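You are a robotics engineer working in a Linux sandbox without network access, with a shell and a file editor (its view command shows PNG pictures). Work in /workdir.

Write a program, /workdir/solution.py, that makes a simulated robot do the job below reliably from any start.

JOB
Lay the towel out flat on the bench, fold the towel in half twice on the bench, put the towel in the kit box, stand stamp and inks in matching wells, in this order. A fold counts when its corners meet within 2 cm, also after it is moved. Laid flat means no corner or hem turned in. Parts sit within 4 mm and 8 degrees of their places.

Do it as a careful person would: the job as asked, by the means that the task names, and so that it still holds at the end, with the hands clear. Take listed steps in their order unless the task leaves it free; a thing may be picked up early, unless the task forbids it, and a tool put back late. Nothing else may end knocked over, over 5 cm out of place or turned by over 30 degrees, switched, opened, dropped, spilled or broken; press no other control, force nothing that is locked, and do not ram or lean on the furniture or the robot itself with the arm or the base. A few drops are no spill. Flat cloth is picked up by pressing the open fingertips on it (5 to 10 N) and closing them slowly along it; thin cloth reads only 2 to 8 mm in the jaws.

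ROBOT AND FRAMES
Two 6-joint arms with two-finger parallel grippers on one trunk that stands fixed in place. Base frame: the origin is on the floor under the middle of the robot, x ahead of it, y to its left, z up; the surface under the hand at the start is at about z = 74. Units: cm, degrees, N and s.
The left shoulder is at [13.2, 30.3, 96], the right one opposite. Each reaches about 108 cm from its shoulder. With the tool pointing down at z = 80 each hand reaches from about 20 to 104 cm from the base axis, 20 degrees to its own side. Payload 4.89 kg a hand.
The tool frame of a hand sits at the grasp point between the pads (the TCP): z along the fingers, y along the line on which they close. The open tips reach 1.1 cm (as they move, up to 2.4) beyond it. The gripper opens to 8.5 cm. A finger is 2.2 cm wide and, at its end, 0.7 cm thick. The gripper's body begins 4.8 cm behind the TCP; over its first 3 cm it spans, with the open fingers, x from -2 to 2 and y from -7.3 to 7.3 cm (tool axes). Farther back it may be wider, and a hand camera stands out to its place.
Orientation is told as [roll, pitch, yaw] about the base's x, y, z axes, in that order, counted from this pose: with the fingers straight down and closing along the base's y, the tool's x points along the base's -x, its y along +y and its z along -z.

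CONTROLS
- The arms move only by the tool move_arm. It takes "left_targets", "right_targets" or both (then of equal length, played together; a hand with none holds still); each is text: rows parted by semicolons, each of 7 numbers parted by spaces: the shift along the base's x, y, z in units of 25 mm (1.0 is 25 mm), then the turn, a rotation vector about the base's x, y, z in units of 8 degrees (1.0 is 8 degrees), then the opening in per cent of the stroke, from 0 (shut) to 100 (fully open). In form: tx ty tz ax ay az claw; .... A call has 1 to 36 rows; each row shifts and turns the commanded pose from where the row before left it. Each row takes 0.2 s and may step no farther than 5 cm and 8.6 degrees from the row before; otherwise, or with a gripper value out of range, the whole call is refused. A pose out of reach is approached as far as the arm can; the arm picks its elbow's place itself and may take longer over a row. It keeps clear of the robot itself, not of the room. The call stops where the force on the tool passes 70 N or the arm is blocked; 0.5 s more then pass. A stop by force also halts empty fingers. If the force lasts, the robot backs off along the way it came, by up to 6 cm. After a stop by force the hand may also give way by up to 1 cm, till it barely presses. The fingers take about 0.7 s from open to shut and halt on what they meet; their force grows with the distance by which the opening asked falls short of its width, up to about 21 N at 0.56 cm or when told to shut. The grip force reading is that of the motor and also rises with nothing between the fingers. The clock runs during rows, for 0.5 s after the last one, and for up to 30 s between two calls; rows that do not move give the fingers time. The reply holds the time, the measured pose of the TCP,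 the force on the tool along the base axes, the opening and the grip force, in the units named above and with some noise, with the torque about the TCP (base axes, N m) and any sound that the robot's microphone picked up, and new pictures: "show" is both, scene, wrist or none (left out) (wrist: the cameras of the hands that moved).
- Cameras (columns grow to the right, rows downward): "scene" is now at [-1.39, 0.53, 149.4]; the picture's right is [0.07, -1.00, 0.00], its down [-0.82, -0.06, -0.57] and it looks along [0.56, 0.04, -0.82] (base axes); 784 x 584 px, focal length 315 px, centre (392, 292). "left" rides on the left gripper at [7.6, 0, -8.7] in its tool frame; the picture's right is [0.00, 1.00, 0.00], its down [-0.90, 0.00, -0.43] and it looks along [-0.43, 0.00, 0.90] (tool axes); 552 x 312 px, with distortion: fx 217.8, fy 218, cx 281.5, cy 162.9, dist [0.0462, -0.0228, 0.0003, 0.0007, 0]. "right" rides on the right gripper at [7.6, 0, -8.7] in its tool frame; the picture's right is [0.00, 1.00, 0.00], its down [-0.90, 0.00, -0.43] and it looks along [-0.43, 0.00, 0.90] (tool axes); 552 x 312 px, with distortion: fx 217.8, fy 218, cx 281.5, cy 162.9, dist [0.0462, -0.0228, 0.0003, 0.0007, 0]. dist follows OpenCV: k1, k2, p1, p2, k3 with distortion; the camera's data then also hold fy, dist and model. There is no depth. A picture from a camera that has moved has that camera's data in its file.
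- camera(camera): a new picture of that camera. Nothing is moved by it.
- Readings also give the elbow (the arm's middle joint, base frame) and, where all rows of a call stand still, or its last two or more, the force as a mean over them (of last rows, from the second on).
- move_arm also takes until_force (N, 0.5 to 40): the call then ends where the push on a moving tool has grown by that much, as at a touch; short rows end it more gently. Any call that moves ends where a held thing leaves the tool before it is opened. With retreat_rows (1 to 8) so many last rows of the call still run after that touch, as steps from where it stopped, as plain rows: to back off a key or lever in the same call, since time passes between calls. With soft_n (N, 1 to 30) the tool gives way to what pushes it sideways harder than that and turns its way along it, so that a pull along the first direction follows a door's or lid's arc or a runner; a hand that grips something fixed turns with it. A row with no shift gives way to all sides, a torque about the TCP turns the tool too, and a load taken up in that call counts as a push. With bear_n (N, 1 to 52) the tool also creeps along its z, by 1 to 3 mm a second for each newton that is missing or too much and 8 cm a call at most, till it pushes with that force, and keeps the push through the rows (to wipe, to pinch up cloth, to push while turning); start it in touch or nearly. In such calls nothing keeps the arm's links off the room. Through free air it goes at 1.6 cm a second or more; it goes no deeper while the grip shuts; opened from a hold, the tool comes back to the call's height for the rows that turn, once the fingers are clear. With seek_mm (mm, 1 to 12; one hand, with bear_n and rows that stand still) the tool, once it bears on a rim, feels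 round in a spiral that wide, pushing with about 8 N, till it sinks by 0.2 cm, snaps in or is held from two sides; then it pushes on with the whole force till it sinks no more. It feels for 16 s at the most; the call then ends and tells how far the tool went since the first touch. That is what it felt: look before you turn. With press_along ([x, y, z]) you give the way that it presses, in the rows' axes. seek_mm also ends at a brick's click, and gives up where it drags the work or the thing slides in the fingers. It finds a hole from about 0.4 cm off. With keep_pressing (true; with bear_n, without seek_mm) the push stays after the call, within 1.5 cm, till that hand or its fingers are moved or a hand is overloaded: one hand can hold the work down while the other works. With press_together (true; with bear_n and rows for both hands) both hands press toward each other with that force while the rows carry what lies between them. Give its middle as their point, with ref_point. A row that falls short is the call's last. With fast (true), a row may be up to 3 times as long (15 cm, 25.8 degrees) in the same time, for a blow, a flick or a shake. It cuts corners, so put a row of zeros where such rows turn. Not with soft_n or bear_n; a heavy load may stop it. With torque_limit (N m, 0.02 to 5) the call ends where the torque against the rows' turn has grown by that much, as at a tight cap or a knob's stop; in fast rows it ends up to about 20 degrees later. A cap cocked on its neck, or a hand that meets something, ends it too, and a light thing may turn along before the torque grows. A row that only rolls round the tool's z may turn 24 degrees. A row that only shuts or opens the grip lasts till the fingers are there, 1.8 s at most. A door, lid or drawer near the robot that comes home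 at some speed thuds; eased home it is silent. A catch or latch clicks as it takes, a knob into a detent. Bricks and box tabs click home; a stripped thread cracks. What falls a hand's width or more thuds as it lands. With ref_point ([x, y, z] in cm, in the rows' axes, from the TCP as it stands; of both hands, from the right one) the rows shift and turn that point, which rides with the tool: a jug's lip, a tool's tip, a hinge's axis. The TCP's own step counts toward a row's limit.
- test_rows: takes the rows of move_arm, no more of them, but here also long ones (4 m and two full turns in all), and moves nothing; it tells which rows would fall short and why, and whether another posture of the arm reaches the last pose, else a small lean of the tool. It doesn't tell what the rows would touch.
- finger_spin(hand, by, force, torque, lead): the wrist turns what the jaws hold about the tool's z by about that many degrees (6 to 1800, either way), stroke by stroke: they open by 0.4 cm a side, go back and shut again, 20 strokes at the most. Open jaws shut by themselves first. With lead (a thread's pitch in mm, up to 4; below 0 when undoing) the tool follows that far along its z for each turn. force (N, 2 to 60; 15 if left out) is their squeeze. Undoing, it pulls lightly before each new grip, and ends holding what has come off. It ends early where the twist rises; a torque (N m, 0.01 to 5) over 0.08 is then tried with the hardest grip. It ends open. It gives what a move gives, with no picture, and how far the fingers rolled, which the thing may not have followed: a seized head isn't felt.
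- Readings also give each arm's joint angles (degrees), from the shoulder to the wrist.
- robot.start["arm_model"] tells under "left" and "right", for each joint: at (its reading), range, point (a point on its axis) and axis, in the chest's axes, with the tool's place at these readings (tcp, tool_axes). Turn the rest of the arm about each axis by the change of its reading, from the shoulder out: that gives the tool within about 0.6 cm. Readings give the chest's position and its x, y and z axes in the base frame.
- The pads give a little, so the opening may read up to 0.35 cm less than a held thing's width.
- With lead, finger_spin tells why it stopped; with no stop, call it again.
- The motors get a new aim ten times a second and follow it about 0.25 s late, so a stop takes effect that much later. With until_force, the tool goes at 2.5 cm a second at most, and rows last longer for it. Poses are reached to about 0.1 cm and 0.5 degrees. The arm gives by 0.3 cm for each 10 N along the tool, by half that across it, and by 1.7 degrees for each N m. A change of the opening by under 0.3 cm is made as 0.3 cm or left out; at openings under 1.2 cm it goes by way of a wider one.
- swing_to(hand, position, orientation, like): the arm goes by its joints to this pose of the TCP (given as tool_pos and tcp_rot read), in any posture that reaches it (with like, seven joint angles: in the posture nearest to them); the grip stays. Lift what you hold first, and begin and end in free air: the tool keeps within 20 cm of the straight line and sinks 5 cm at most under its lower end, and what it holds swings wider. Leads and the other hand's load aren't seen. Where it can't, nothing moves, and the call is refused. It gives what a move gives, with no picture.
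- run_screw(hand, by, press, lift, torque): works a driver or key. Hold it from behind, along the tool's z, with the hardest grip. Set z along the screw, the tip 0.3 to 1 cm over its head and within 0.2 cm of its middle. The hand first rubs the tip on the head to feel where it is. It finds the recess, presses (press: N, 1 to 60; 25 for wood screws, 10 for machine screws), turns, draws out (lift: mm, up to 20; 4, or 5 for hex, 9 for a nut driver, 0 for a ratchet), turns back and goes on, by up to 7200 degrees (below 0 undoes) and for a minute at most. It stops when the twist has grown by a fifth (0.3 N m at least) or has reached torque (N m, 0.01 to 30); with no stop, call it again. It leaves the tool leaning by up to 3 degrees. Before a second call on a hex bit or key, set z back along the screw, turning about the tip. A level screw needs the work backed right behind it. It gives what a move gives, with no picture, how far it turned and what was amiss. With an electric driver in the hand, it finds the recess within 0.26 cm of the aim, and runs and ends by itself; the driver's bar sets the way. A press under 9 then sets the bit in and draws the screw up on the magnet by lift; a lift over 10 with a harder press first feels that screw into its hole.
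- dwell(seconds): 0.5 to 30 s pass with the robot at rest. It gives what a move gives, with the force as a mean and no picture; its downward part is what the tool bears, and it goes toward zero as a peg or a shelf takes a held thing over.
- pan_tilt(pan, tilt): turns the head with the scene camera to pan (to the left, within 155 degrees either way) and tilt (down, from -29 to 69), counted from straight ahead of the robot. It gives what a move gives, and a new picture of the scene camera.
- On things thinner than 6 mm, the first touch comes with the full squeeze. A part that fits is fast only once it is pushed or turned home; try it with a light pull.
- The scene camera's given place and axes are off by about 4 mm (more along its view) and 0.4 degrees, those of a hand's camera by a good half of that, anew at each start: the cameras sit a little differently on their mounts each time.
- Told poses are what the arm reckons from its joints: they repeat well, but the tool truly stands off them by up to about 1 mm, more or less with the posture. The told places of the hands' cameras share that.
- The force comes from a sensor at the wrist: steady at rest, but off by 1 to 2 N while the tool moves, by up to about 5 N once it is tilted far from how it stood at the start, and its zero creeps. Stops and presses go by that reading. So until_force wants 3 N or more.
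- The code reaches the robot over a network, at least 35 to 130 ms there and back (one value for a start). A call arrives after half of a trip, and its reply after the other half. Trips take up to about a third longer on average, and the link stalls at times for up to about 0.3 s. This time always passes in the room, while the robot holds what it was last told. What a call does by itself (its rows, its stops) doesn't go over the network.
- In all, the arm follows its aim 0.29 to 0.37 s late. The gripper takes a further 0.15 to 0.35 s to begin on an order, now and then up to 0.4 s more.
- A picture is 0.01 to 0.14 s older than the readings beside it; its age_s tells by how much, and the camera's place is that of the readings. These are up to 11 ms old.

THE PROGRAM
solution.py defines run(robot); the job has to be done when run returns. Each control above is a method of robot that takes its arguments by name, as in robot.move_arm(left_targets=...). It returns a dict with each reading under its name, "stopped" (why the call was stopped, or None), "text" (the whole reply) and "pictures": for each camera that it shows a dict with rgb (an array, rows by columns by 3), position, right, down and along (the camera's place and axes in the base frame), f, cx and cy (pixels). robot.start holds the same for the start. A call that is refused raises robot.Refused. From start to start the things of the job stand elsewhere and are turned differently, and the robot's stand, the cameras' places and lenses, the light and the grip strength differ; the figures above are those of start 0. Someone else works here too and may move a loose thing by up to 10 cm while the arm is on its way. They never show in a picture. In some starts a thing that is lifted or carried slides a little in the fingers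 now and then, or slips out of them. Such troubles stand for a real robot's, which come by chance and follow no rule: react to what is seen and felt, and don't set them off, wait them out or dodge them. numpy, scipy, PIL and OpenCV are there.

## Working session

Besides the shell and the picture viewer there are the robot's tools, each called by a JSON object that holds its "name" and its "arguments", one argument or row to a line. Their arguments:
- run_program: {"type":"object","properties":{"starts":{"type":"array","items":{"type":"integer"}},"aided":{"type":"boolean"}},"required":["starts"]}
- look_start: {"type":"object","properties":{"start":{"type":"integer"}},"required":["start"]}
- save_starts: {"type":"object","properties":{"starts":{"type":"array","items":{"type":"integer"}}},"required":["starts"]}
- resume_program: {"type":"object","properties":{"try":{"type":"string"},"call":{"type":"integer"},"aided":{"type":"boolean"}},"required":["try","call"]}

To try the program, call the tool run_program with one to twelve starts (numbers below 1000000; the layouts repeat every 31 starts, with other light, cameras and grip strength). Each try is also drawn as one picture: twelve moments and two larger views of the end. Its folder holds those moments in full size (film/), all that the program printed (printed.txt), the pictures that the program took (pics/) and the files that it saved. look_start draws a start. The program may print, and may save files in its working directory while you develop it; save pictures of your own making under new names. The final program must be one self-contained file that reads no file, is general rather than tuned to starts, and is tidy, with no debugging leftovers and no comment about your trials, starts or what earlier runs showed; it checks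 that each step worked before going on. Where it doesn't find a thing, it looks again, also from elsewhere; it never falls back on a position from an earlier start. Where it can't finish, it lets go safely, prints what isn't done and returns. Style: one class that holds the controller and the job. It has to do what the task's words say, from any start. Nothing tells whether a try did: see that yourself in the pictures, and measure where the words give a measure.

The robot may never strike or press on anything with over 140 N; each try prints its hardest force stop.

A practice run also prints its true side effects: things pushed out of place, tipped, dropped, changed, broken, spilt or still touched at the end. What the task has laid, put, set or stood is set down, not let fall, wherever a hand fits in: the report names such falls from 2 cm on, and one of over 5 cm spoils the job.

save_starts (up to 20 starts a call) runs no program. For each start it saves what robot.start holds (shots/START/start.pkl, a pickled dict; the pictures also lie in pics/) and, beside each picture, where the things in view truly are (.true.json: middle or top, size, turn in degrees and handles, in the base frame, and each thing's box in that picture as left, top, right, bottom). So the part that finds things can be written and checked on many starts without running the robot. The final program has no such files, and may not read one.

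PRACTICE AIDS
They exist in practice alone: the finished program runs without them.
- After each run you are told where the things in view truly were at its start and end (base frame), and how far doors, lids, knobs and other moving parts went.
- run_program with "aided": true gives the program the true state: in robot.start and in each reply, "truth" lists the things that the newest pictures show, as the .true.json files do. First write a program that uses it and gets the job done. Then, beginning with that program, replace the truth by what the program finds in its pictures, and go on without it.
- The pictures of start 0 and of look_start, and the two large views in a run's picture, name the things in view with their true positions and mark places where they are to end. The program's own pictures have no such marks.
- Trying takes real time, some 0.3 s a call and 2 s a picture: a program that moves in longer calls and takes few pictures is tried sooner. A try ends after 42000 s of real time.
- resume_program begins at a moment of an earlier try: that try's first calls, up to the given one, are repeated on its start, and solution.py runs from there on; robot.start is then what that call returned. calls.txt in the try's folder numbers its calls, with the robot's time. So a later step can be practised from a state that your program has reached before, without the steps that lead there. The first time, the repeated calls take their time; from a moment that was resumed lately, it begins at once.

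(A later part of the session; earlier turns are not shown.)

```bash
cd /workdir && cat > tmp/e.py <<'E'
import sys; sys.path.insert(0,'dev')
from ed import *
sub('00_head.py','GRIP_INSETS = {1: 2.2, 2: 2.2, 4: 3.2}      # of a pinch from the end of a crease, by the layers','GRIP_INSET = 2.2                # of a pinch from the end of a crease')
sub('00_head.py','BAY_REACH = 7.0 ','BAY_REACH = 11.0')
sub('60_fold.py','or its closed side once','or its last crease once')
sub('60_fold.py','GRIP_INSETS[layers]','GRIP_INSET')
sub('60_fold.py','plan.crease, 90 if plan.crease.layers == 1 else -90 * plan.sense','plan.crease, 90 * (plan.crease.layers == 1)')
sub('60_fold.py','(-self.box.across, self.box.across)]','(-self.box.along, self.box.along)]')
E
python3 tmp/e.py && cat > dev/b.py <<'E'
OPS='pass'
_log=log
def log(*a):
    _log(*a)
    if str(a[0])[:4] in('>> K','>> V','>> P'): print(' '.join(map(str,a))[3:])
around('stroke',None,lambda j,*a:[j.picture(h) for h in HANDS])
around('draw_down',lambda j,*a:[j.picture(h) for h in HANDS],lambda j,*a:[j.picture(h) for h in HANDS])
@resumed
def run(j):
    j.limit=5000; j.order=[2,1,0,3]; s=j.silhouette([j.picture('left')],np.array([55.,1]),55,.15)
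    exec(OPS,dict(globals(),**locals()))
    j.box_towel(j.crease_of(s,0,4))
E
cat > dev/b.sh <<'E'
#!/bin/bash
cd /workdir; echo "$1" > dev/v.py; dev/build.sh dev/harness.py dev/gaps.py dev/saved.py dev/b.py dev/v.py; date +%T
E
chmod +x dev/b.sh; grep '>> [KVP]' runs/125_start25/log.txt; dev/b.sh "CREASE_BITES[4]=6.3; PAD_THICKNESS=0.6; BAY_REACH=8."; cat dev/harness.py
```

```text
>> K f2.pin 5 len -0.1 -0.1  0.1  0.4 out  1.3  1.1 -1.1 -0.9 at 22.8 14.4 z  0.4  0.0  0.0  0.0 | 46.1/46.1 | top 1.8 w 0.32 4.65
>> K f2.pin 10 len -0.5 -0.3  0.3  0.5 out  1.3  0.9 -0.9 -0.7 at 20.4 16.0 z  0.3  0.0  0.0  0.0 | 41.1/41.1 | top 5.0 w 0.32 3.33
>> K f2.pin 16 len -0.8 -0.5  0.5  0.5 out  1.3  1.1 -1.1 -0.8 at 17.8 18.4 z  0.3  0.0  0.0  0.0 | 35.7/35.7 | top 5.3 w 0.32 1.89
>> K f2.pin 21 len -0.5 -0.3  0.3  0.4 out  0.7  0.5 -0.5 -0.2 at 17.4 18.1 z  0.4  0.0  0.0  0.0 | 35.0/35.0 | top 5.3 w 0.35 1.33
>> K f2.hang 24 len -0.2  0.2 -0.2 -0.6 out  0.9  0.1 -0.1  0.7 at 18.2 17.0 | 3.7/3.7 | top 25.8 w 0.35 0.38
>> K f2.see 29 len -0.5  0.1 -0.1 -0.4 out  0.7  0.1 -0.1  0.4 at 17.5 17.6 z  0.0  0.3  0.4  0.5 | 0.9/0.9 | top 1.3 w 8.5 5.0
>> V f2 29 sides 24.8 17.9 24.6 17.6 miss  0.5  0.1  0.5  0.1 stray 0.4 area 446 cut 0
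>> PLAN wall [64.3, 2.6, 5.2]>[70,-31,0] c0.2 sense 1/1 span 13.4 drop 21.4 [-90,-7,-7,0] [90,0,0,0]
>> K bx.pin 38 len -0.5  0.2 -0.2 -0.3 out  0.8  0.1 -0.1  0.4 at 20.7 17.4 z  0.0  0.3  0.4  0.5 | 1.0/1.1 | top 2.3 w 0.73 0.35
>> K bx.hang 40 len  0.8  0.2 -0.2 -1.9 out -0.3 -0.1  0.1  0.9 at 21.7 18.4 | 3.6/4.4 | top 28.9 w 0.28 0.35
>> K bx.see 47 len  0.1  0.1 -0.2 -1.3 out -0.3 -0.2  0.2  1.2 at 21.5 17.7 z  0.5  0.7  0.7  1.1 | 2.1/2.2 | top 2.7 w 5.0 8.5
>> V bx 47 sides 24.8 19.5 24.6 17.0 miss  0.2  0.7  1.4  0.1 stray 1.0 area 457 cut 0 depth -0.4
21:20:49

import builtins, pickle, time, sys, traceback
np.set_printoptions(precision=1, suppress=True, linewidth=200)
def log(*a):
    with open('log.txt','a') as f: builtins.print(*a,file=f)
def r1(v): return np.round(np.asarray(v,float),1).tolist()
class Dev(KitJob):
    def __init__(self, robot):
        super().__init__(robot); self.n=0; self.truth={}; self.t0=time.time(); self.note(robot.start,'start')
    def note(self,r,control):
        for t in r.get('truth') or []: self.truth[t['name']+('_top' if 'top' in t else '')]=t
        with open('states.pkl','ab') as f: pickle.dump((self.n,control,{k:v for k,v in self.state.items() if k not in('pictures','truth')},dict(self.truth),dict(self.mount_error)),f)
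    limit=1000
    def call(self, control, **kw):
        if self.state['time']-self.robot.start['time']>self.limit: raise TimeoutError('late')
        names=[f.name for f in traceback.extract_stack()[:-1] if f.name not in('call','send','move','go','run','<module>','<dictcomp>','<listcomp>','picture','wrapper') and hasattr(self,f.name)]
        try: r=super().call(control,**kw)
        except self.robot.Refused as e:
            log('REFUSED',control,'/'.join(names),str(e)[:200]); raise
        self.n+=1; self.note(r,control); s=self.state
        hands=[h for h in HANDS if h+'_targets' in kw]
        log(f"{self.n} t{s['time']:.0f} r{time.time()-self.t0:.0f}",'/'.join(names[-3:]),kw.get('camera',''),*[f"{h[0]}{r1(self.pose(h))} F{r1(s[h+'_force'])} w{s[h+'_grip_width']}".replace(', ',',') for h in hands],(r.get('stopped') or '')[:90] if hands else '')
        if 'seek_mm' in kw: log('   ',[l for l in r['text'].split('\n') if 'touch' in l or 'felt' in l or 'drag' in l])
        if getattr(self,'watch',None) and hands: t=self.truth[self.watch]; log('      ',t['centre'],t['yaw'],t['tilt'],self.truth['kit box']['centre'],self.truth['kit box']['yaw'],np.round(self.pose('right'),2).tolist(),s['right_torque'])
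        return r
    def tw(self,tag=''):
        t=self.truth.get('towel')
        if t: log('   TOWEL',tag,str(t['own_corners']).replace(', ',','),t['lies_open'],t['top_z'])
    def keep(self,name,obj):
        pickle.dump(obj,open(name+'.pkl','wb'))
def guarded(f):
    def run(robot):
        j=Dev(robot)
        try: f(j)
        except Exception: log(traceback.format_exc()); print('EXC',traceback.format_exc().split(chr(10))[-2][-90:])
    return run
def traced(name):
    f=getattr(KitJob,name)
    def wrapper(self,*a,**k):
        self.keep('ctx%03d'%self.n,{x:v for x,v in vars(self).items() if x in('bench','box','box_home','parts','site','towel_near','mount_error','done','laid','wood_seen')}) if name in('find_towel',) else None
        n0=self.n
        try: r=f(self,*a,**k)
        except RuntimeError as e: log('>>',name,'FAILED at',self.n,str(e)[:90]); raise
        if name in('find_towel','scan'):
            b=self.box_round(r); t=self.truth.get('towel',{})
            if b and t and r.area>1400:
                K=np.array(t['own_corners']); W=self.unit(np.roll(b.corners,-1,0)-b.corners); o=[]
                for i,c in enumerate(b.corners):
                    k=K[np.linalg.norm(K[:,:2]-c,axis=1).argmin()]; o.append(r1([(k[:2]-c)@W[i],-(k[:2]-c)@W[i-1],k[2]-74.1,b.missing[i]]))
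                log('>> CORN',name,self.n,str(o).replace(' ',''))
            log('>> SEEN',self.n,'area',round(r.area/16.27),'true',t.get('lies_open'),*([b.sides,b.missing,round(b.stray,1)] if b else []),'Z',*([np.array(t['own_corners'])[:,2]-74.1,np.linalg.norm(np.diff(np.array(t['own_corners']+t['own_corners'][:1])[:,:2],axis=0),axis=1)] if t else []))
            self.draw(r,f'v{self.n:03d}')
        elif name=='pinch':
            K=np.array(self.truth['towel']['own_corners']) if 'towel' in self.truth else np.zeros((1,3)); out=[]
            for h,g in a[0].items():
                d=K-self.pose(h)[:3]; i=np.linalg.norm(d,axis=1).argmin()
                out+=[h[0],'w',self.width(h),'c%d'%i,np.array([d[i,:2]@g.out,d[i,:2]@self.leftward(g.out),d[i,2]]),'lean',round(np.hypot(*g.pose[4:6])),'sl',round(getattr(g,'slant',0)),'sw',round(self.wrap(self.heading(g.out)-self.heading(getattr(g,'tip',g).out)))]
            log('>> pinch',self.n,*out)
        elif name in('release','put_down'): self.tw()
        if name=='iron_at': log('>> SCOOP',n0,self.n,*[f"{h[0]} {r1(f.flaw.point)} {round(self.heading(f.out))} {f.flaw.size:.1f}".replace(', ',',') for h,f in a[0].items()],'passes',None)
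        if name=='spread': log('>> spread',self.n,'side',a[0]['left'].tip.hem.side,'way',a[0]['left'].tip.hem.way)
        if name=='tauten': log('>> span',round(r,1))
        if name in('trail','put_down','slide'): log('>>',name,'done',self.n)
        return r
    setattr(Dev,name,wrapper)
for name in('find_towel','pinch','release','spread','draw_out','trail','put_down','slide','iron_at','scan','tauten'): traced(name)
def _sil(self,pictures,*a):
    self.last=pictures; return KitJob.silhouette(self,pictures,*a)
def _draw(self,shape,name):
    g=self.grid_around(shape.centre,36,0.2,74.25); W=0; I=0
    for p in self.last:
        rgb,v=self.sample(p,g.points); ray=g.points-p.position; w=(v*(ray[...,2]**2/(ray**2).sum(2))**16)[...,None]; W=W+w; I=I+w*rgb
    im=np.clip(I/(W+1e-30),0,255).astype(np.uint8)[::-1,::-1,::-1].copy()
    px=lambda p:tuple(int(round(v)) for v in (len(im)-1-(np.asarray(p)[:2]-g.origin)/g.cell)[::-1])
    for p,c in zip(shape.outline[::4],shape.cut[::4]): cv2.circle(im,px(p),0,(0,0,255) if c else (0,255,0))
    for t in self.tips_of(shape):
        if t.angle<140: cv2.putText(im,str(round(t.angle)),px(t.point+3*t.out+[-1,2]),0,.35,(0,0,160))
    for i,c in enumerate(self.truth.get('towel',{}).get('own_corners',[])): cv2.circle(im,px(c),3,(255,0,255))
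    cv2.putText(im,name,(3,12),0,.45,(0,0,0)); cv2.imwrite(name+'.png',im)
Dev.silhouette=_sil; Dev.draw=_draw
def resumed(f):
    """for resume_program: finds the earlier try by its start state and restores the job's memory"""
    def run(robot):
        import zlib,base64
        saved=pickle.loads(zlib.decompress(base64.b64decode(SAVED)))
        key=min(saved,key=lambda k:abs(saved[k][0]['time']-robot.start['time'])*0.05+np.linalg.norm(np.subtract(saved[k][0]['left_tool_pos'],robot.start['left_tool_pos']))+np.linalg.norm(np.subtract(saved[k][0]['right_tool_pos'],robot.start['right_tool_pos'])))
        st,ctx=saved[key]
        robot.start.setdefault('arm_model',st['arm_model'])
        for k,v in st.items(): robot.start.setdefault(k,v)
        j=Dev(robot); vars(j).update(ctx); j.key=key; j.box_home=ctx.get('box_home',j.box.centre); log('>> resumed',key)
        j.bench.grid=j.grid(ROOM,0.5,BENCH_Z); j.bench.inside=np.minimum(np.float32(j.bench.inside),j.bench.grid.points[...,0]-20); j.bench.clear=np.float32(j.bench.clear)
        for h in HANDS:
            if j.width(h)<1: j.opening[h]=0.0
        try: f(j)
        except Exception: log(traceback.format_exc()); print('EXC',traceback.format_exc().split(chr(10))[-2][-90:])
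    return run
def gaps(j,tag):
    if 'towel' not in j.truth: return
    K=np.array(j.truth['towel']['own_corners']); d=lambda a,b:round(float(np.linalg.norm(K[a]-K[b])),1)
    A=np.array([[*j.site.ahead,0],[*j.site.left,0],[0,0,1]]); low=K[:,2].argmin()
    log('>> GAP',tag,j.n,'03/12',d(0,3),d(1,2),*(['01/23',d(0,1),d(2,3),'02/13',d(0,2),d(1,3),str(r1((K-[*K[low,:2],74.1])@A.T)).replace(' ','')] if d(0,1)<25 else [r1(A@(K[0]-K[3])),r1(A@(K[1]-K[2]))]),'top',round(j.truth['towel']['top_z']-74,1))
```

{"name": "resume_program", "arguments": {
  "try": "125_start25",
  "call": 162,
  "aided": true
}}

```text
start 25: the program ran to its end; ended at 435 s after 29 calls; force stops 0; side effects: none; picture: runs/127_start25/film.png
truly, at the start (base frame, cm): towel middle [76.7, 16.5, 76.3], its own corners [[73.8, 28.4, 74.1], [82.9, 17.0, 74.1], [65.1, 9.1, 74.1], [75.8, 28.2, 74.4]], 16% lying open; bench top [82.3, -39.5, 74.0], turned -90.0 degrees; kit box top [58.8, -31.2, 74.5], turned -90.0 degrees; dot stamp middle [60.2, -56.6, 77.6], turned 173.0 degrees; red ink pot middle [66.8, -57.3, 76.9], turned -97.0 degrees; yellow ink pot middle [53.7, -55.8, 76.9], turned -97.0 degrees; green ink pot middle [48.0, -56.3, 76.9], turned -50.0 degrees; blue ink pot middle [73.3, -58.1, 76.9], turned -97.0 degrees; kit box middle [58.8, -34.5, 75.8], turned -90.0 degrees; ink tray middle [60.2, -56.6, 74.5], turned -97.0 degrees
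truly, at the end (base frame, cm): towel middle [55.2, -45.8, 79.1], its own corners [[49.6, -51.9, 75.3], [49.5, -53.5, 74.6], [52.0, -55.3, 79.8], [48.0, -51.4, 74.1]], 13% lying open; bench top [82.3, -39.5, 74.0], turned -90.0 degrees; kit box top [58.8, -31.2, 74.5], turned -90.0 degrees; dot stamp middle [60.2, -56.6, 77.6], turned 173.0 degrees; red ink pot middle [66.8, -57.3, 76.9], turned -97.0 degrees; yellow ink pot middle [53.7, -55.8, 76.9], turned -97.0 degrees; green ink pot middle [48.0, -56.3, 76.9], turned -50.0 degrees; blue ink pot middle [73.3, -58.1, 76.9], turned -97.0 degrees; kit box middle [58.8, -34.5, 75.8], turned -90.0 degrees
PLAN wall [61.3, 2.3, 4.9]>[67,-31,0] c0.2 sense 1/1 span 13.4 drop 18.4 [-90,-7,-7,0] [90,0,0,0]
K bx.pin 12 len -0.5  0.2 -0.2 -0.3 out  0.7  0.1 -0.1  0.4 at 17.2 17.9 z  0.0  0.3  0.4  0.5 | 0.9/1.0 | top 3.4 w 0.38 1.08
K bx.hang 14 len -0.0 -0.1  0.1 -0.9 out  2.3  1.2 -1.2  0.1 at 18.3 19.0 | 3.6/3.6 | top 27.1 w 0.35 1.05
EXC RuntimeError: the kit box was not found
```

```bash
cd /workdir && sed -n 1,40p runs/127_start25/log.txt | cut -c1-230; python3 dev/lq.py
```

```text
>> resumed 125_start25:29
1 t384 r1  left 
2 t387 r3 find_box/views_over/travel  r[58.7,-44.1,102.6,90.2,0.2,0.1] F[0.3,0.1,0.4] w5.0 
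3 t387 r4 box_towel/find_box/views_over right 
>> PLAN wall [61.3, 2.3, 4.9]>[67,-31,0] c0.2 sense 1/1 span 13.4 drop 18.4 [-90,-7,-7,0] [90,0,0,0]
4 t387 r9 box_towel/lift_and_lay scene 
5 t392 r11 lift_and_lay/pick_up/travel  l[60.7,21.0,87.0,-85.3,0.1,-3.8] F[0.2,-0.4,0.1] w4.65 r[61.8,-16.3,87.0,94.9,-0.1,-0.0] F[0.0,-0.6,0.3] w4.58 
6 t394 r12 box_towel/lift_and_lay/pick_up  l[60.7,8.9,81.0,-84.9,0.4,-7.0] F[-0.3,0.0,-1.1] w4.65 r[61.8,-4.5,81.0,94.9,-0.1,-0.0] F[-0.3,-0.7,0.2] w4.58 
7 t396 r13 lift_and_lay/pick_up/pinch_crease  l[64.4,9.3,77.0,-85.1,-3.3,-7.1] F[0.2,-0.1,-1.2] w7.31 r[65.5,-4.1,77.0,94.9,-4.0,-0.3] F[-0.4,-0.2,0.4] w7.31 
8 t398 r16 pick_up/pinch_crease/settle  l[64.3,9.3,73.6,-85.2,-3.8,-7.5] F[0.2,0.1,0.1] w7.31 stopped in row 11 (left hand): the force on the tool changed by as much as was asked; the 
9 t401 r22 pick_up/pinch_crease/settle  r[65.5,-4.1,73.4,94.9,-4.0,-0.3] F[-0.1,-0.3,1.3] w7.31 stopped in row 12 (right hand): the force on the tool changed by as much as was asked; the
10 t405 r41 pick_up/pinch_crease/stroke  l[61.0,9.1,74.2,-85.2,-8.8,-7.9] F[3.6,2.7,9.6] w0.38 r[62.1,-4.3,74.3,94.8,-9.1,-0.7] F[2.1,0.6,8.1] w1.08 
11 t405 r42 lift_and_lay/pick_up/pinch_crease left 
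12 t405 r43 lift_and_lay/pick_up/pinch_crease right 
>> K bx.pin 12 len -0.5  0.2 -0.2 -0.3 out  0.7  0.1 -0.1  0.4 at 17.2 17.9 z  0.0  0.3  0.4  0.5 | 0.9/1.0 | top 3.4 w 0.38 1.08
13 t408 r59 box_towel/lift_and_lay/fly  l[60.4,9.0,79.5,-85.2,-0.1,-7.2] F[0.3,0.0,-0.7] w0.35 r[61.7,-4.5,79.6,94.8,-0.4,-0.1] F[-0.3,0.4,-0.6] w1.05 
14 t415 r113 lift_and_lay/fly/carry  l[41.6,-24.7,98.0,-89.5,0.4,-6.9] F[0.3,0.5,-1.1] w0.35 r[41.5,-38.2,98.1,90.2,0.3,-0.1] F[-0.1,0.1,0.1] w1.05 
>> K bx.hang 14 len -0.0 -0.1  0.1 -0.9 out  2.3  1.2 -1.2  0.1 at 18.3 19.0 | 3.6/3.6 | top 27.1 w 0.35 1.05
15 t415 r115 box_towel/lift_and_lay/fly left 
16 t415 r116 box_towel/lift_and_lay/fly right 
17 t421 r164 fly/draw_down/carry  l[66.9,-24.6,76.0,-90.4,0.2,-6.8] F[0.3,0.2,-1.2] w0.35 r[67.0,-38.2,75.9,90.2,0.1,0.0] F[-0.7,0.2,0.0] w1.05 
18 t421 r165 box_towel/lift_and_lay/fly left 
19 t421 r166 box_towel/lift_and_lay/fly right 
20 t423 r175 lift_and_lay/release_ridge/set_jaws  l[66.9,-24.6,76.0,-90.5,0.1,-6.8] F[0.1,0.4,-0.9] w1.75 r[67.0,-38.2,75.9,90.2,0.1,0.0] F[-0.6,-0.2,0.1] w1.68 
21 t426 r193 box_towel/lift_and_lay/release_ridge  l[66.9,-12.7,87.0,-90.3,0.1,-3.6] F[0.0,0.6,-0.7] w1.75 r[66.9,-50.2,87.0,90.2,-0.3,0.1] F[-0.1,0.0,0.0] w1.68 
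22 t428 r202 find_box/views_over/travel  r[58.7,-44.0,102.5,89.6,0.1,-0.0] F[-0.4,-0.4,-0.5] w1.68 
23 t428 r203 box_towel/find_box/views_over right 
24 t430 r208 find_box/views_over/travel  r[58.8,-55.5,112.4,90.1,0.1,0.0] F[-0.1,-0.1,-0.3] w1.68 
25 t430 r209 box_towel/find_box/views_over right 
26 t432 r217 find_box/views_over/travel  r[53.1,-41.1,108.5,45.2,-0.3,-0.0] F[0.0,-0.3,0.4] w1.65 
27 t432 r217 box_towel/find_box/views_over right 
28 t435 r219 find_box/views_over/travel  r[64.7,-36.1,116.3,90.1,0.0,0.0] F[-0.8,-0.3,-0.1] w1.65 
29 t435 r220 box_towel/find_box/views_over right 
Traceback (most recent call last):
  File "solution.py", line 2206, in run
    try: f(j)
         ~^^^
  File "solution.py", line 2270, in run
    j.box_towel(j.crease_of(s,0,4))
    ~~~~~~~~~~~^^^^^^^^^^^^^^^^^^^^
```

View /workdir/tmp/a.png

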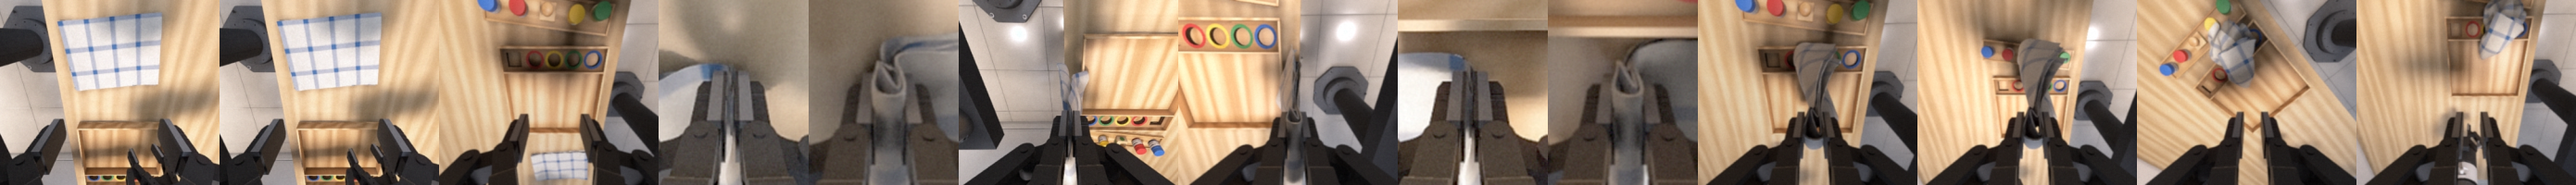

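```bash
cd /workdir && cat dev/lc.py; ls runs/127_start25/pics | head -40; python3 - <<'E'
import pickle,numpy as np
f=open('runs/127_start25/states.pkl','rb')
try:
    while 1:
        n,c,s,t,m=pickle.load(f)
        if n in(4,12,16,19): print(n,np.array(t['towel']['own_corners'])[[2,1,0,3]].tolist())
except EOFError: pass
E
```

```text
# last N hand pictures of the newest run, cropped round the fingertips
import sys,glob,os,cv2,numpy as np
r=sorted(os.listdir('runs'))[-1]; fs=[f for f in sorted(glob.glob(f'runs/{r}/pics/*.png')) if 'scene' not in f][-int(sys.argv[1]):]
im=[cv2.resize(np.uint8(255*(cv2.imread(f)[125:275,196:366]/255.)**.65),None,fx=1.5,fy=1.5,interpolation=cv2.INTER_CUBIC) for f in fs]; n=min(len(im),5); im+=[0*im[0]]*(-len(im)%n)
cv2.imwrite('tmp/a.png',np.vstack([np.hstack(im[i:i+n]) for i in range(0,len(im),n)]))
201_left.json
201_left.png
202_left.json
202_left.png
204_right.json
204_right.png
205_scene.json
205_scene.png
212_left.json
212_left.png
213_right.json
213_right.png
217_left.json
217_left.png
218_right.json
218_right.png
220_left.json
220_left.png
221_right.json
221_right.png
225_right.json
225_right.png
227_right.json
227_right.png
229_right.json
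229_right.png
231_right.json
231_right.png
4 [[45.1, -8.7, 74.1], [44.5, -8.1, 74.4], [44.8, -7.9, 74.5], [45.0, -8.4, 74.6]]
12 [[45.5, -9.2, 74.1], [44.8, -8.6, 74.4], [45.1, -8.4, 74.5], [45.3, -8.9, 74.6]]
16 [[41.9, -44.1, 79.7], [40.6, -43.0, 79.8], [41.2, -40.6, 79.6], [39.9, -41.9, 80.6]]
19 [[49.0, -41.8, 77.4], [49.0, -40.8, 77.1], [48.2, -40.3, 75.0], [49.2, -41.3, 75.6]]
```

```bash
cd /workdir && python3 - <<'E'
import cv2,numpy as np
fs=[f'runs/127_start25/pics/{n}.png' for n in('212_left','213_right','220_left','221_right')]
im=[cv2.resize(np.uint8(255*(cv2.imread(f)[105:275,186:376]/255.)**.65),None,fx=1.6,fy=1.6,interpolation=cv2.INTER_CUBIC) for f in fs]
cv2.imwrite('tmp/a.png',np.hstack(im))
E
```

```text
(no output)
```

View /workdir/tmp/a.png

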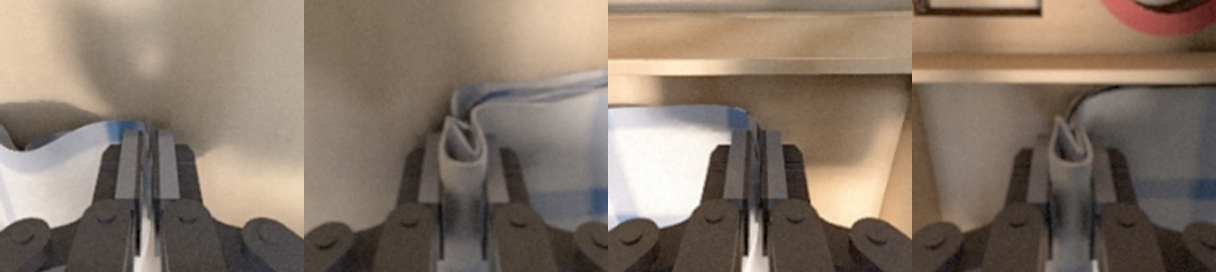

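```bash
cd /workdir && cat > tmp/e.py <<'E'
import sys; sys.path.insert(0,'dev')
from ed import *
sub('00_head.py','CREASE_BITES = {1: 2.3, 2: 5.5, 4: 3.3} ','CREASE_BITES = {1: 2.3, 2: 5.5, 4: 5.5} ')
sub('00_head.py','PAD_THICKNESS = 0.4\n','EDGE_BITE, PAD_THICKNESS = 3.0, 0.4\nFLAP_HEIGHT, REGRIP_OPENING = 3.4, 5.0\n')
sub('00_head.py','BAY_REACH = 11.0','BAY_REACH = 7.5 ')
sub('00_head.py','(0.2, 0.5, 0.36, 0, 0), (0, 0, 0, 1.5, 0))','(0.2, 0.5, 0.36, 0, 10), (0, 0, 0, 1.5, 30))')
method('60_fold.py','pinch_crease','''
    def pinch_crease(self, poses, way):
        """Raise the creased end of the folded towel like a flap, and shut the jaws on its foot.

        For the first, shallow hold, one finger pins the layers and the other sweeps up to it.
        """
        opening = EDGE_BITE + 1.0
        roll, ahead = self.roll_over(PAD_THICKNESS, opening), CREASE_BITES[4] - EDGE_BITE + opening / 2
        edges = {hand: pose + [*ahead * way, 0, 0, *-roll * way] for hand, pose in poses.items()}
        self.go({hand: [self.shifted(pose, z=BENCH_Z + 3)] for hand, pose in edges.items()}, opening=opening)
        self.settle(edges)
        self.stroke(dict.fromkeys(edges, way), 0.0, RIDGE_FORCE, (4, 9, 3), PAD_THICKNESS)
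        self.to_height(poses, FLAP_HEIGHT)
        for hand, pose in poses.items():
            self.regrip({hand: pose}, REGRIP_OPENING)

    def regrip(self, poses, opening):
        """Slide open jaws down over standing cloth, and shut them just above the bench."""
        self.set_jaws(poses, opening)
        self.to_height(poses, 0.4)
        self.set_jaws(poses, 0.0)
''')
sub('60_fold.py','''        self.set_jaws(holder, 3.2)
        self.to_height(holder, 0.4)
        self.set_jaws(holder, 0.0)
''','''        self.regrip(holder, 3.2)
''')
sub('60_fold.py','5.0 if crease.layers == 2 else 1.8','1.8 if crease.layers == 1 else 5.0')
sub('60_fold.py','layers=layers, sense=int(layers == 4), width=width, depth=depth,','layers=layers, sense=int(layers == 4), width=width, depth=depth, sidestep=0.0,')
sub('60_fold.py','''        landing = [[*berth.end - (back''','''        end = berth.end + crease.sidestep * self.toward(heading + 90)
        landing = [[*end - (back''')
sub('60_fold.py','''        return self.crease_of(shape, self.crease_after(plan).heading, 4)
''','''        # The loose corners splay out as they hang, so their side gets more room in the box.
        return self.changed(self.crease_of(shape, plan.berth.heading, 4), sidestep=-1.0 * plan.sense)
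''')
sub('dev/b.py','j.box_towel(j.crease_of(s,0,4))','j.box_towel(j.changed(j.crease_of(s,0,4),sidestep=1.))')
sub('dev/b.py',"around('draw_down',lambda j,*a:[j.picture(h) for h in HANDS],lambda j,*a:[j.picture(h) for h in HANDS])","around('to_height',None,lambda j,r,p,*a:[j.picture(h) for h in p]+[K_(j,'pin')]); around('regrip',None,lambda j,r,p,*a:[j.picture(h) for h in p])")
E
python3 tmp/e.py && dev/b.sh ""
```

```text
21:32:03
```

{"name": "resume_program", "arguments": {
  "try": "125_start25",
  "call": 162,
  "aided": true
}}

```text
start 25: the program ran to its end; ended at 448 s after 34 calls; force stops 0; side effects: none; picture: runs/128_start25/film.png
truly, at the start (base frame, cm): towel middle [76.7, 16.5, 76.3], its own corners [[73.8, 28.4, 74.1], [82.9, 17.0, 74.1], [65.1, 9.1, 74.1], [75.8, 28.2, 74.4]], 16% lying open; bench top [82.3, -39.5, 74.0], turned -90.0 degrees; kit box top [58.8, -31.2, 74.5], turned -90.0 degrees; dot stamp middle [60.2, -56.6, 77.6], turned 173.0 degrees; red ink pot middle [66.8, -57.3, 76.9], turned -97.0 degrees; yellow ink pot middle [53.7, -55.8, 76.9], turned -97.0 degrees; green ink pot middle [48.0, -56.3, 76.9], turned -50.0 degrees; blue ink pot middle [73.3, -58.1, 76.9], turned -97.0 degrees; kit box middle [58.8, -34.5, 75.8], turned -90.0 degrees; ink tray middle [60.2, -56.6, 74.5], turned -97.0 degrees
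truly, at the end (base frame, cm): towel middle [58.1, -30.6, 75.0], its own corners [[45.1, -35.4, 76.2], [45.8, -35.5, 76.1], [44.9, -35.6, 75.4], [49.9, -38.1, 74.6]], 26% lying open; bench top [82.3, -39.5, 74.0], turned -90.0 degrees; kit box top [58.8, -31.2, 74.5], turned -90.0 degrees; dot stamp middle [60.2, -56.6, 77.6], turned 173.0 degrees; red ink pot middle [66.8, -57.3, 76.9], turned -97.0 degrees; yellow ink pot middle [53.7, -55.8, 76.9], turned -97.0 degrees; green ink pot middle [48.0, -56.3, 76.9], turned -50.0 degrees; blue ink pot middle [73.3, -58.1, 76.9], turned -97.0 degrees; kit box middle [58.8, -34.5, 75.8], turned -90.0 degrees; ink tray middle [60.2, -56.6, 74.5], turned -97.0 degrees
PLAN wall [62.1, 2.3, 4.9]>[66,-31,0] c0.4 sense 1/1 span 13.4 drop 19.2 [-90,-7,-7,10] [90,0,0,30]
K bx.pin 15 len -0.5  0.2 -0.2 -0.3 out  0.7  0.1 -0.1  0.3 at 19.2 17.5 z  0.0  0.3  0.4  0.5 | 0.9/1.0 | top 4.6 w 0.32 0.49
K bx.pin 18 len -0.4  0.2 -0.2 -0.3 out  0.8  0.1 -0.1  0.3 at 19.2 17.5 z  0.0  0.3  0.4  0.5 | 0.9/1.0 | top 5.0 w 5.04 0.45
K bx.pin 23 len -0.5  0.2 -0.2 -0.3 out  0.7  0.1 -0.1  0.2 at 19.3 17.4 z  0.0  0.3  0.4  0.5 | 0.9/1.0 | top 4.6 w 0.28 4.97
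K bx.pin 25 len -0.4  0.2 -0.2 -2.4 out  0.8  0.1 -0.1  1.7 at 19.7 16.8 z  0.0  0.4  0.5  0.0 | 3.0/3.1 | top 4.5 w 0.28 0.45
K bx.hang 27 len -0.0  0.2 -0.2 -5.2 out  0.4 -0.3  0.3  3.0 at 21.7 12.8 | 5.9/7.9 | top 29.0 w 0.28 0.45
K bx.see 34 len  0.6 -0.3  0.3 -4.4 out  0.1  0.1 -0.1  2.7 at 20.9 12.5 z  1.3  2.0  2.1  0.5 | 5.6/5.7 | top 4.2 w 5.0 8.5
V bx 34 sides 24.1 18.9 26.2 17.4 miss  0.2  0.9  1.6  0.3 stray 1.5 area 453 cut 0 depth -1.2
EXC RuntimeError: the towel hangs over the wall of the box
```

```bash
cd /workdir && cat > dev/lc.py <<'E'
# hand pictures of the newest run [a:b], cropped round the fingertips
import sys,glob,os,cv2,numpy as np
r=sorted(os.listdir('runs'))[-1]; fs=[f for f in sorted(glob.glob(f'runs/{r}/pics/*.png')) if 'scene' not in f]; fs=eval('fs[%s]'%sys.argv[1])
im=[cv2.putText(np.uint8(255*(cv2.imread(f)[85:275,146:416]/255.)**.7),f.split('/')[-1][:5],(2,12),0,.45,(0,0,255)) for f in fs]; n=min(len(im),4); im+=[0*im[0]]*(-len(im)%n)
cv2.imwrite('tmp/a.png',np.vstack([np.hstack(im[i:i+n]) for i in range(0,len(im),n)]))
E
python3 dev/lc.py 3:15; sed -n 10,36p runs/128_start25/log.txt | grep -v '>>' | cut -c1-200 | grep '\['
```

```text
8 t398 r14 pick_up/pinch_crease/settle  l[66.0,9.4,74.2,-85.2,-4.2,-7.2] F[0.6,-0.1,-1.0] w4.03 stopped in row 10 (left hand): the force on the tool changed by as much as was asked; the 
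9 t401 r20 pick_up/pinch_crease/settle  r[67.2,-3.9,74.1,95.0,-4.8,-0.4] F[-0.1,-0.7,2.2] w4.03 stopped in row 10 (right hand): the force on the tool changed by as much as was asked; the
10 t405 r41 pick_up/pinch_crease/stroke  l[64.2,9.1,74.3,-85.2,-5.4,-7.3] F[3.5,-0.3,9.2] w0.32 r[65.3,-4.1,74.6,94.9,-6.1,-0.7] F[1.6,0.8,9.6] w0.8 
13 t407 r55 pick_up/pinch_crease/to_height  l[61.3,9.0,76.9,-85.1,0.0,-7.1] F[1.0,-1.5,-1.4] w0.32 r[62.5,-4.3,76.9,94.8,-0.4,0.1] F[-0.2,1.9,-0.1] w0.49 
16 t409 r64 pinch_crease/regrip/set_jaws  l[61.4,9.1,76.9,-85.1,0.0,-7.1] F[1.1,0.5,-0.9] w5.04 
17 t410 r71 pinch_crease/regrip/to_height  l[61.5,9.0,74.4,-84.8,1.0,-6.8] F[-0.2,0.3,0.0] w5.04 
19 t412 r81 pinch_crease/regrip/set_jaws  l[61.5,9.0,74.4,-84.8,1.0,-6.8] F[0.1,0.0,-0.2] w0.28 
21 t414 r89 pinch_crease/regrip/set_jaws  r[62.5,-4.4,76.9,94.8,-0.4,-0.0] F[-0.4,-0.5,0.0] w4.97 
22 t416 r98 pinch_crease/regrip/to_height  r[62.6,-4.4,74.4,95.3,0.0,-0.1] F[-0.3,0.0,0.8] w4.97 
24 t418 r115 pinch_crease/regrip/set_jaws  r[62.7,-4.3,74.6,95.4,-0.0,0.3] F[-0.2,1.2,3.2] w0.45 
26 t421 r130 box_towel/lift_and_lay/fly  l[61.5,9.0,79.9,-85.2,0.4,-7.2] F[-0.3,-0.8,-1.4] w0.28 r[62.6,-4.3,79.8,94.9,-0.1,-0.1] F[0.0,0.6,0.0] w0.45 
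27 t428 r170 lift_and_lay/fly/carry  l[40.0,-23.7,98.9,-89.8,0.2,-6.9] F[0.2,-2.5,-2.1] w0.28 r[40.0,-37.4,98.9,90.3,-0.1,0.3] F[0.5,3.2,1.1] w0.45 
28 t434 r206 fly/draw_down/carry  l[66.3,-23.5,75.9,-89.2,-10.0,-7.1] F[-0.2,-2.8,-0.8] w0.28 r[66.4,-37.1,75.9,90.5,-29.7,-0.4] F[0.2,2.4,1.1] w0.45 
29 t436 r212 lift_and_lay/release_ridge/set_jaws  l[66.3,-23.5,75.9,-89.2,-10.0,-7.1] F[0.8,0.1,-0.2] w1.78 r[66.4,-37.2,76.0,90.5,-29.7,-0.4] F[0.1,-0.1,-0.1] w1.85 
```

View /workdir/tmp/a.png

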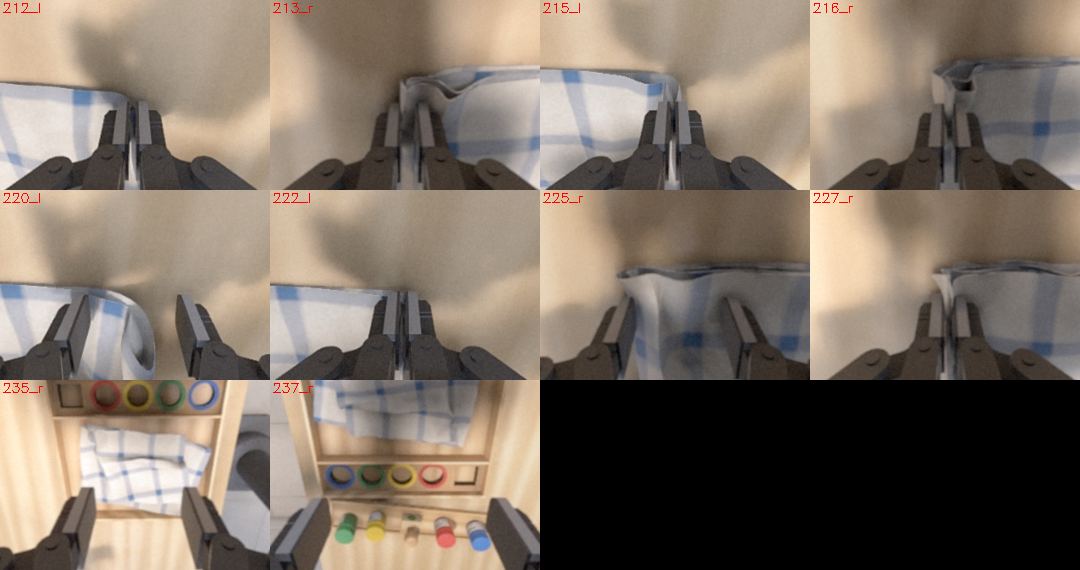

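```bash
cd /workdir && cat > tmp/e.py <<'E'
import sys; sys.path.insert(0,'dev')
from ed import *
sub('00_head.py','FLAP_HEIGHT, REGRIP_OPENING = 3.4, 5.0\n','FLAP_HEIGHT = 3.6\n')
sub('60_fold.py','self.regrip({hand: pose}, REGRIP_OPENING)','self.regrip({hand: pose}, 1.1)')
sub('60_fold.py','self.regrip(holder, 3.2)','self.regrip(holder, 0.4)')
method('60_fold.py','regrip','''
    def regrip(self, poses, height):
        """Slide open jaws down over standing cloth, and shut them this high above the bench."""
        self.set_jaws(poses, 3.2)
        self.to_height(poses, height)
        self.set_jaws(poses, 0.0)
''')
E
python3 tmp/e.py && dev/b.sh ""
```

```text
21:38:00
```

{"name": "resume_program", "arguments": {
  "try": "125_start25",
  "call": 162,
  "aided": true
}}

```text
start 25: the program ran to its end; ended at 446 s after 34 calls; force stops 0; side effects: none; picture: runs/129_start25/film.png
truly, at the start (base frame, cm): towel middle [76.7, 16.5, 76.3], its own corners [[73.8, 28.4, 74.1], [82.9, 17.0, 74.1], [65.1, 9.1, 74.1], [75.8, 28.2, 74.4]], 16% lying open; bench top [82.3, -39.5, 74.0], turned -90.0 degrees; kit box top [58.8, -31.2, 74.5], turned -90.0 degrees; dot stamp middle [60.2, -56.6, 77.6], turned 173.0 degrees; red ink pot middle [66.8, -57.3, 76.9], turned -97.0 degrees; yellow ink pot middle [53.7, -55.8, 76.9], turned -97.0 degrees; green ink pot middle [48.0, -56.3, 76.9], turned -50.0 degrees; blue ink pot middle [73.3, -58.1, 76.9], turned -97.0 degrees; kit box middle [58.8, -34.5, 75.8], turned -90.0 degrees; ink tray middle [60.2, -56.6, 74.5], turned -97.0 degrees
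truly, at the end (base frame, cm): towel middle [58.2, -31.7, 74.8], its own corners [[46.8, -39.6, 75.0], [46.5, -39.6, 74.8], [46.8, -39.8, 74.6], [48.6, -41.3, 74.8]], 27% lying open; bench top [82.3, -39.5, 74.0], turned -90.0 degrees; kit box top [58.8, -31.2, 74.5], turned -90.0 degrees; dot stamp middle [60.2, -56.6, 77.6], turned 173.0 degrees; red ink pot middle [66.8, -57.3, 76.9], turned -97.0 degrees; yellow ink pot middle [53.7, -55.8, 76.9], turned -97.0 degrees; green ink pot middle [48.0, -56.3, 76.9], turned -50.0 degrees; blue ink pot middle [73.3, -58.1, 76.9], turned -97.0 degrees; kit box middle [58.8, -34.5, 75.8], turned -90.0 degrees; ink tray middle [60.2, -56.6, 74.5], turned -97.0 degrees
PLAN wall [62.1, 2.3, 5.0]>[66,-31,0] c0.4 sense 1/1 span 13.5 drop 19.2 [-90,-7,-7,10] [90,0,0,30]
K bx.pin 15 len -0.5  0.2 -0.2 -0.4 out  0.7  0.1 -0.1  0.3 at 19.3 17.6 z  0.0  0.3  0.4  0.5 | 0.9/1.0 | top 4.8 w 0.35 0.49
K bx.pin 18 len -0.5  0.2 -0.2 -0.4 out  0.8  0.1 -0.1  0.4 at 19.3 17.5 z  0.0  0.3  0.4  0.5 | 1.0/1.1 | top 4.6 w 3.15 0.49
K bx.pin 23 len -0.4  0.1 -0.1 -0.5 out  0.7  0.1 -0.1  0.3 at 19.3 17.6 z  0.0  0.3  0.4  0.5 | 0.9/1.0 | top 4.2 w 0.35 3.15
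K bx.pin 25 len -0.7  0.1 -0.1 -1.6 out  0.7  0.1 -0.1  0.8 at 18.8 18.0 z  0.0  0.3  0.4  0.8 | 1.9/2.0 | top 4.4 w 0.35 0.53
K bx.hang 27 len  0.4  0.4 -0.4 -2.2 out  0.3 -0.0  0.0  2.2 at 20.2 17.5 | 3.3/4.2 | top 27.9 w 0.32 0.53
K bx.see 34 len -0.1  0.1 -0.1 -1.9 out  0.2 -0.0  0.0  1.7 at 19.7 16.7 z  0.5  0.7  0.9  0.7 | 2.7/2.7 | top 2.6 w 5.04 8.47
V bx 34 sides 24.6 19.7 24.8 17.1 miss  0.3  0.3  2.3  0.1 stray 1.6 area 458 cut 0 depth 0.3
```

```bash
cd /workdir && python3 dev/lc.py 5:13; sed -n 10,42p runs/129_start25/log.txt | grep -v '>>' | cut -c1-200 | grep '\[' | cut -d' ' -f1,4- | tail -11
```

```text
19 pinch_crease/regrip/set_jaws  l[61.6,9.0,75.2,-84.9,0.8,-6.8] F[-0.3,-0.3,0.6] w0.35 
21 pinch_crease/regrip/set_jaws  r[62.5,-4.4,77.1,94.8,-0.4,-0.0] F[-0.3,-0.2,0.5] w3.15 
22 pinch_crease/regrip/to_height  r[62.7,-4.3,75.1,95.3,0.1,-0.1] F[-0.4,-0.8,0.6] w3.15 
24 pinch_crease/regrip/set_jaws  r[62.7,-4.3,75.3,95.4,0.1,-0.1] F[-0.8,-0.2,3.5] w0.53 
26 box_towel/lift_and_lay/fly  l[61.5,9.0,80.0,-84.9,0.3,-7.1] F[0.1,-0.5,-0.8] w0.32 r[62.6,-4.4,79.8,94.9,0.0,-0.1] F[-0.1,-0.3,-0.6] w0.53 
27 lift_and_lay/fly/carry  l[40.0,-23.8,98.8,-89.8,0.2,-7.1] F[0.2,-0.2,-0.6] w0.32 r[40.1,-37.4,98.8,90.3,0.0,-0.1] F[0.0,0.4,0.1] w0.53 
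28 fly/draw_down/carry  l[66.2,-23.5,76.0,-89.1,-10.0,-6.8] F[0.1,-0.2,0.0] w0.32 r[66.4,-37.1,76.0,90.3,-30.1,0.2] F[-0.1,0.4,0.2] w0.49 
29 lift_and_lay/release_ridge/set_jaws  l[66.3,-23.4,76.1,-89.1,-10.0,-6.8] F[0.7,0.1,-0.3] w1.85 r[66.4,-37.1,76.0,90.3,-30.1,0.2] F[0.0,-0.3,-0.2] w1.78 
30 box_towel/lift_and_lay/release_ridge  l[66.2,-11.5,87.0,-89.0,-4.8,-3.7] F[0.7,-0.5,-0.8] w5.04 r[66.4,-49.2,87.0,90.0,-15.0,0.1] F[0.1,-0.4,0.0] w5.0 
31 find_box/views_over/travel  r[58.7,-44.0,102.5,90.0,-0.0,-0.2] F[0.5,-0.4,0.0] w5.0 
33 find_towel/look_at/travel  r[59.4,-33.6,98.5,-89.7,0.0,0.0] F[-0.1,-1.0,0.2] w8.47 
```

View /workdir/tmp/a.png

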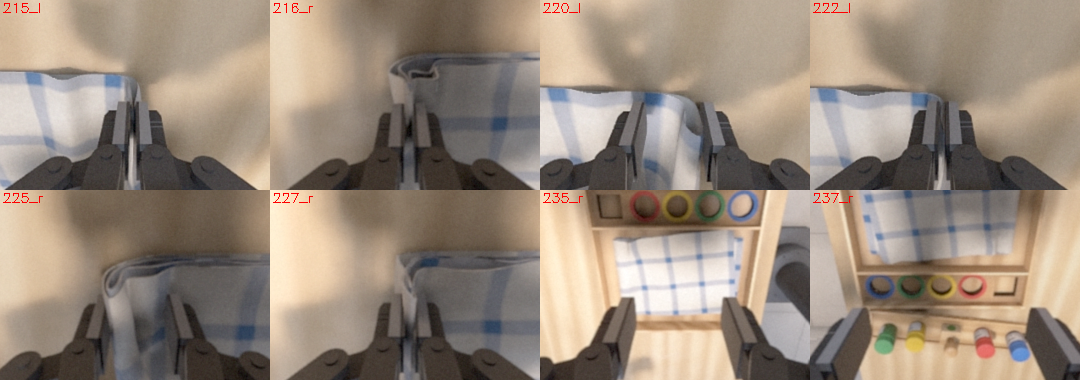

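```bash
cd /workdir && cat > tmp/e.py <<'E'
import sys; sys.path.insert(0,'dev')
from ed import *
sub('00_head.py','EDGE_BITE, PAD_THICKNESS = 3.0, 0.4\nFLAP_HEIGHT = 3.6\n','PAD_THICKNESS = 0.6\n')
sub('00_head.py','4: 5.5}','4: 6.3}')
sub('00_head.py','BAY_REACH = 7.5 ','BAY_REACH = 6.8 ')
sub('60_fold.py','''        self.regrip(holder, 0.4)
''','''        self.set_jaws(holder, 3.2)
        self.to_height(holder, 0.4)
        self.set_jaws(holder, 0.0)
''')
method('60_fold.py','regrip','')
method('60_fold.py','pinch_crease','''
    def pinch_crease(self, poses, way):
        """Pin all four layers down with one finger, and sweep the crease up to it with the other."""
        opening = CREASE_BITES[4] + 1.0
        roll = self.roll_over(PAD_THICKNESS, opening)
        poses = {hand: pose + [*opening / 2 * way, 0, 0, *-roll * way] for hand, pose in poses.items()}
        self.go({hand: [self.shifted(pose, z=BENCH_Z + 3)] for hand, pose in poses.items()}, opening=opening)
        self.settle(poses)
        self.stroke(dict.fromkeys(poses, way), 0.0, RIDGE_FORCE, (4, 9, 3), PAD_THICKNESS)
''')
E
python3 tmp/e.py && dev/b.sh ""
```

```text
21:43:14
```

{"name": "resume_program", "arguments": {
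  "try": "125_start25",
  "call": 162,
  "aided": true
}}

```text
start 25: the program crashed; ended at 384 s after 0 calls; force stops 0; side effects: none; picture: runs/130_start25/film.png
truly, at the start (base frame, cm): towel middle [76.7, 16.5, 76.3], its own corners [[73.8, 28.4, 74.1], [82.9, 17.0, 74.1], [65.1, 9.1, 74.1], [75.8, 28.2, 74.4]], 16% lying open; bench top [82.3, -39.5, 74.0], turned -90.0 degrees; kit box top [58.8, -31.2, 74.5], turned -90.0 degrees; dot stamp middle [60.2, -56.6, 77.6], turned 173.0 degrees; red ink pot middle [66.8, -57.3, 76.9], turned -97.0 degrees; yellow ink pot middle [53.7, -55.8, 76.9], turned -97.0 degrees; green ink pot middle [48.0, -56.3, 76.9], turned -50.0 degrees; blue ink pot middle [73.3, -58.1, 76.9], turned -97.0 degrees; kit box middle [58.8, -34.5, 75.8], turned -90.0 degrees; ink tray middle [60.2, -56.6, 74.5], turned -97.0 degrees
truly, at the end (base frame, cm): towel middle [55.3, 0.8, 74.3], its own corners [[44.8, -7.9, 74.5], [44.5, -8.1, 74.4], [45.1, -8.7, 74.1], [45.0, -8.4, 74.6]], 26% lying open; bench top [82.3, -39.5, 74.0], turned -90.0 degrees; kit box top [58.8, -31.2, 74.5], turned -90.0 degrees; dot stamp middle [60.2, -56.6, 77.6], turned 173.0 degrees; red ink pot middle [66.8, -57.3, 76.9], turned -97.0 degrees; yellow ink pot middle [53.7, -55.8, 76.9], turned -97.0 degrees; green ink pot middle [48.0, -56.3, 76.9], turned -50.0 degrees; blue ink pot middle [73.3, -58.1, 76.9], turned -97.0 degrees; kit box middle [58.8, -34.5, 75.8], turned -90.0 degrees; ink tray middle [60.2, -56.6, 74.5], turned -97.0 degrees
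Traceback (most recent call last):
  File "solution.py", line 2267, in <module>
    around('to_height',None,lambda j,r,p,*a:[j.picture(h) for h in p]+[K_(j,'pin')]); around('regrip',None,lambda j,r,p,*a:[j.picture(h) for h in p])
                                                                                      ~~~~~~^^^^^^^^^^^^^^^^^^^^^^^^^^^^^^^^^^^^^^^^^^^^^^^^^^^^^^^^^
  File "solution.py", line 2233, in around
    f=getattr(Dev,name)
AttributeError: type object 'Dev' has no attribute 'regrip'
```

```bash
cd /workdir && python3 dev/lc.py 3:7
```

```text
Traceback (most recent call last):
  File "/workdir/dev/lc.py", line 4, in <module>
    im=[cv2.putText(np.uint8(255*(cv2.imread(f)[85:275,146:416]/255.)**.7),f.split('/')[-1][:5],(2,12),0,.45,(0,0,255)) for f in fs]; n=min(len(im),4); im+=[0*im[0]]*(-len(im)%n)
                                                                                                                                                               ~~^^^
IndexError: list index out of range
```

View /workdir/tmp/a.png

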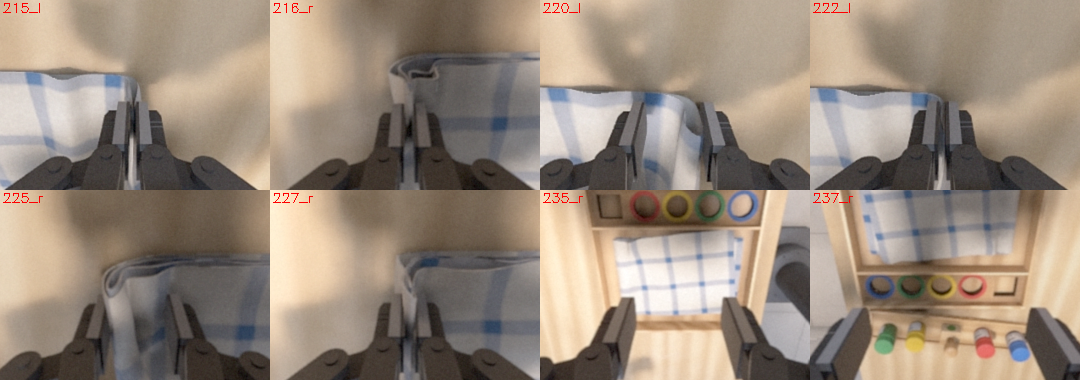

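```bash
cd /workdir && sed -i "/^around('to_height'/d" dev/b.py && cat dev/build.sh && echo 'python3 -c "import runpy; runpy.run_path(\"/workdir/solution.py\")"' >> dev/build.sh && dev/b.sh ""
```

```text
#!/bin/bash
# usage: build.sh [wrapper files]
cd /workdir; cat src/*.py > dev/core.py; cat dev/core.py "$@" > solution.py; python3 -m py_compile solution.py
21:43:51
```

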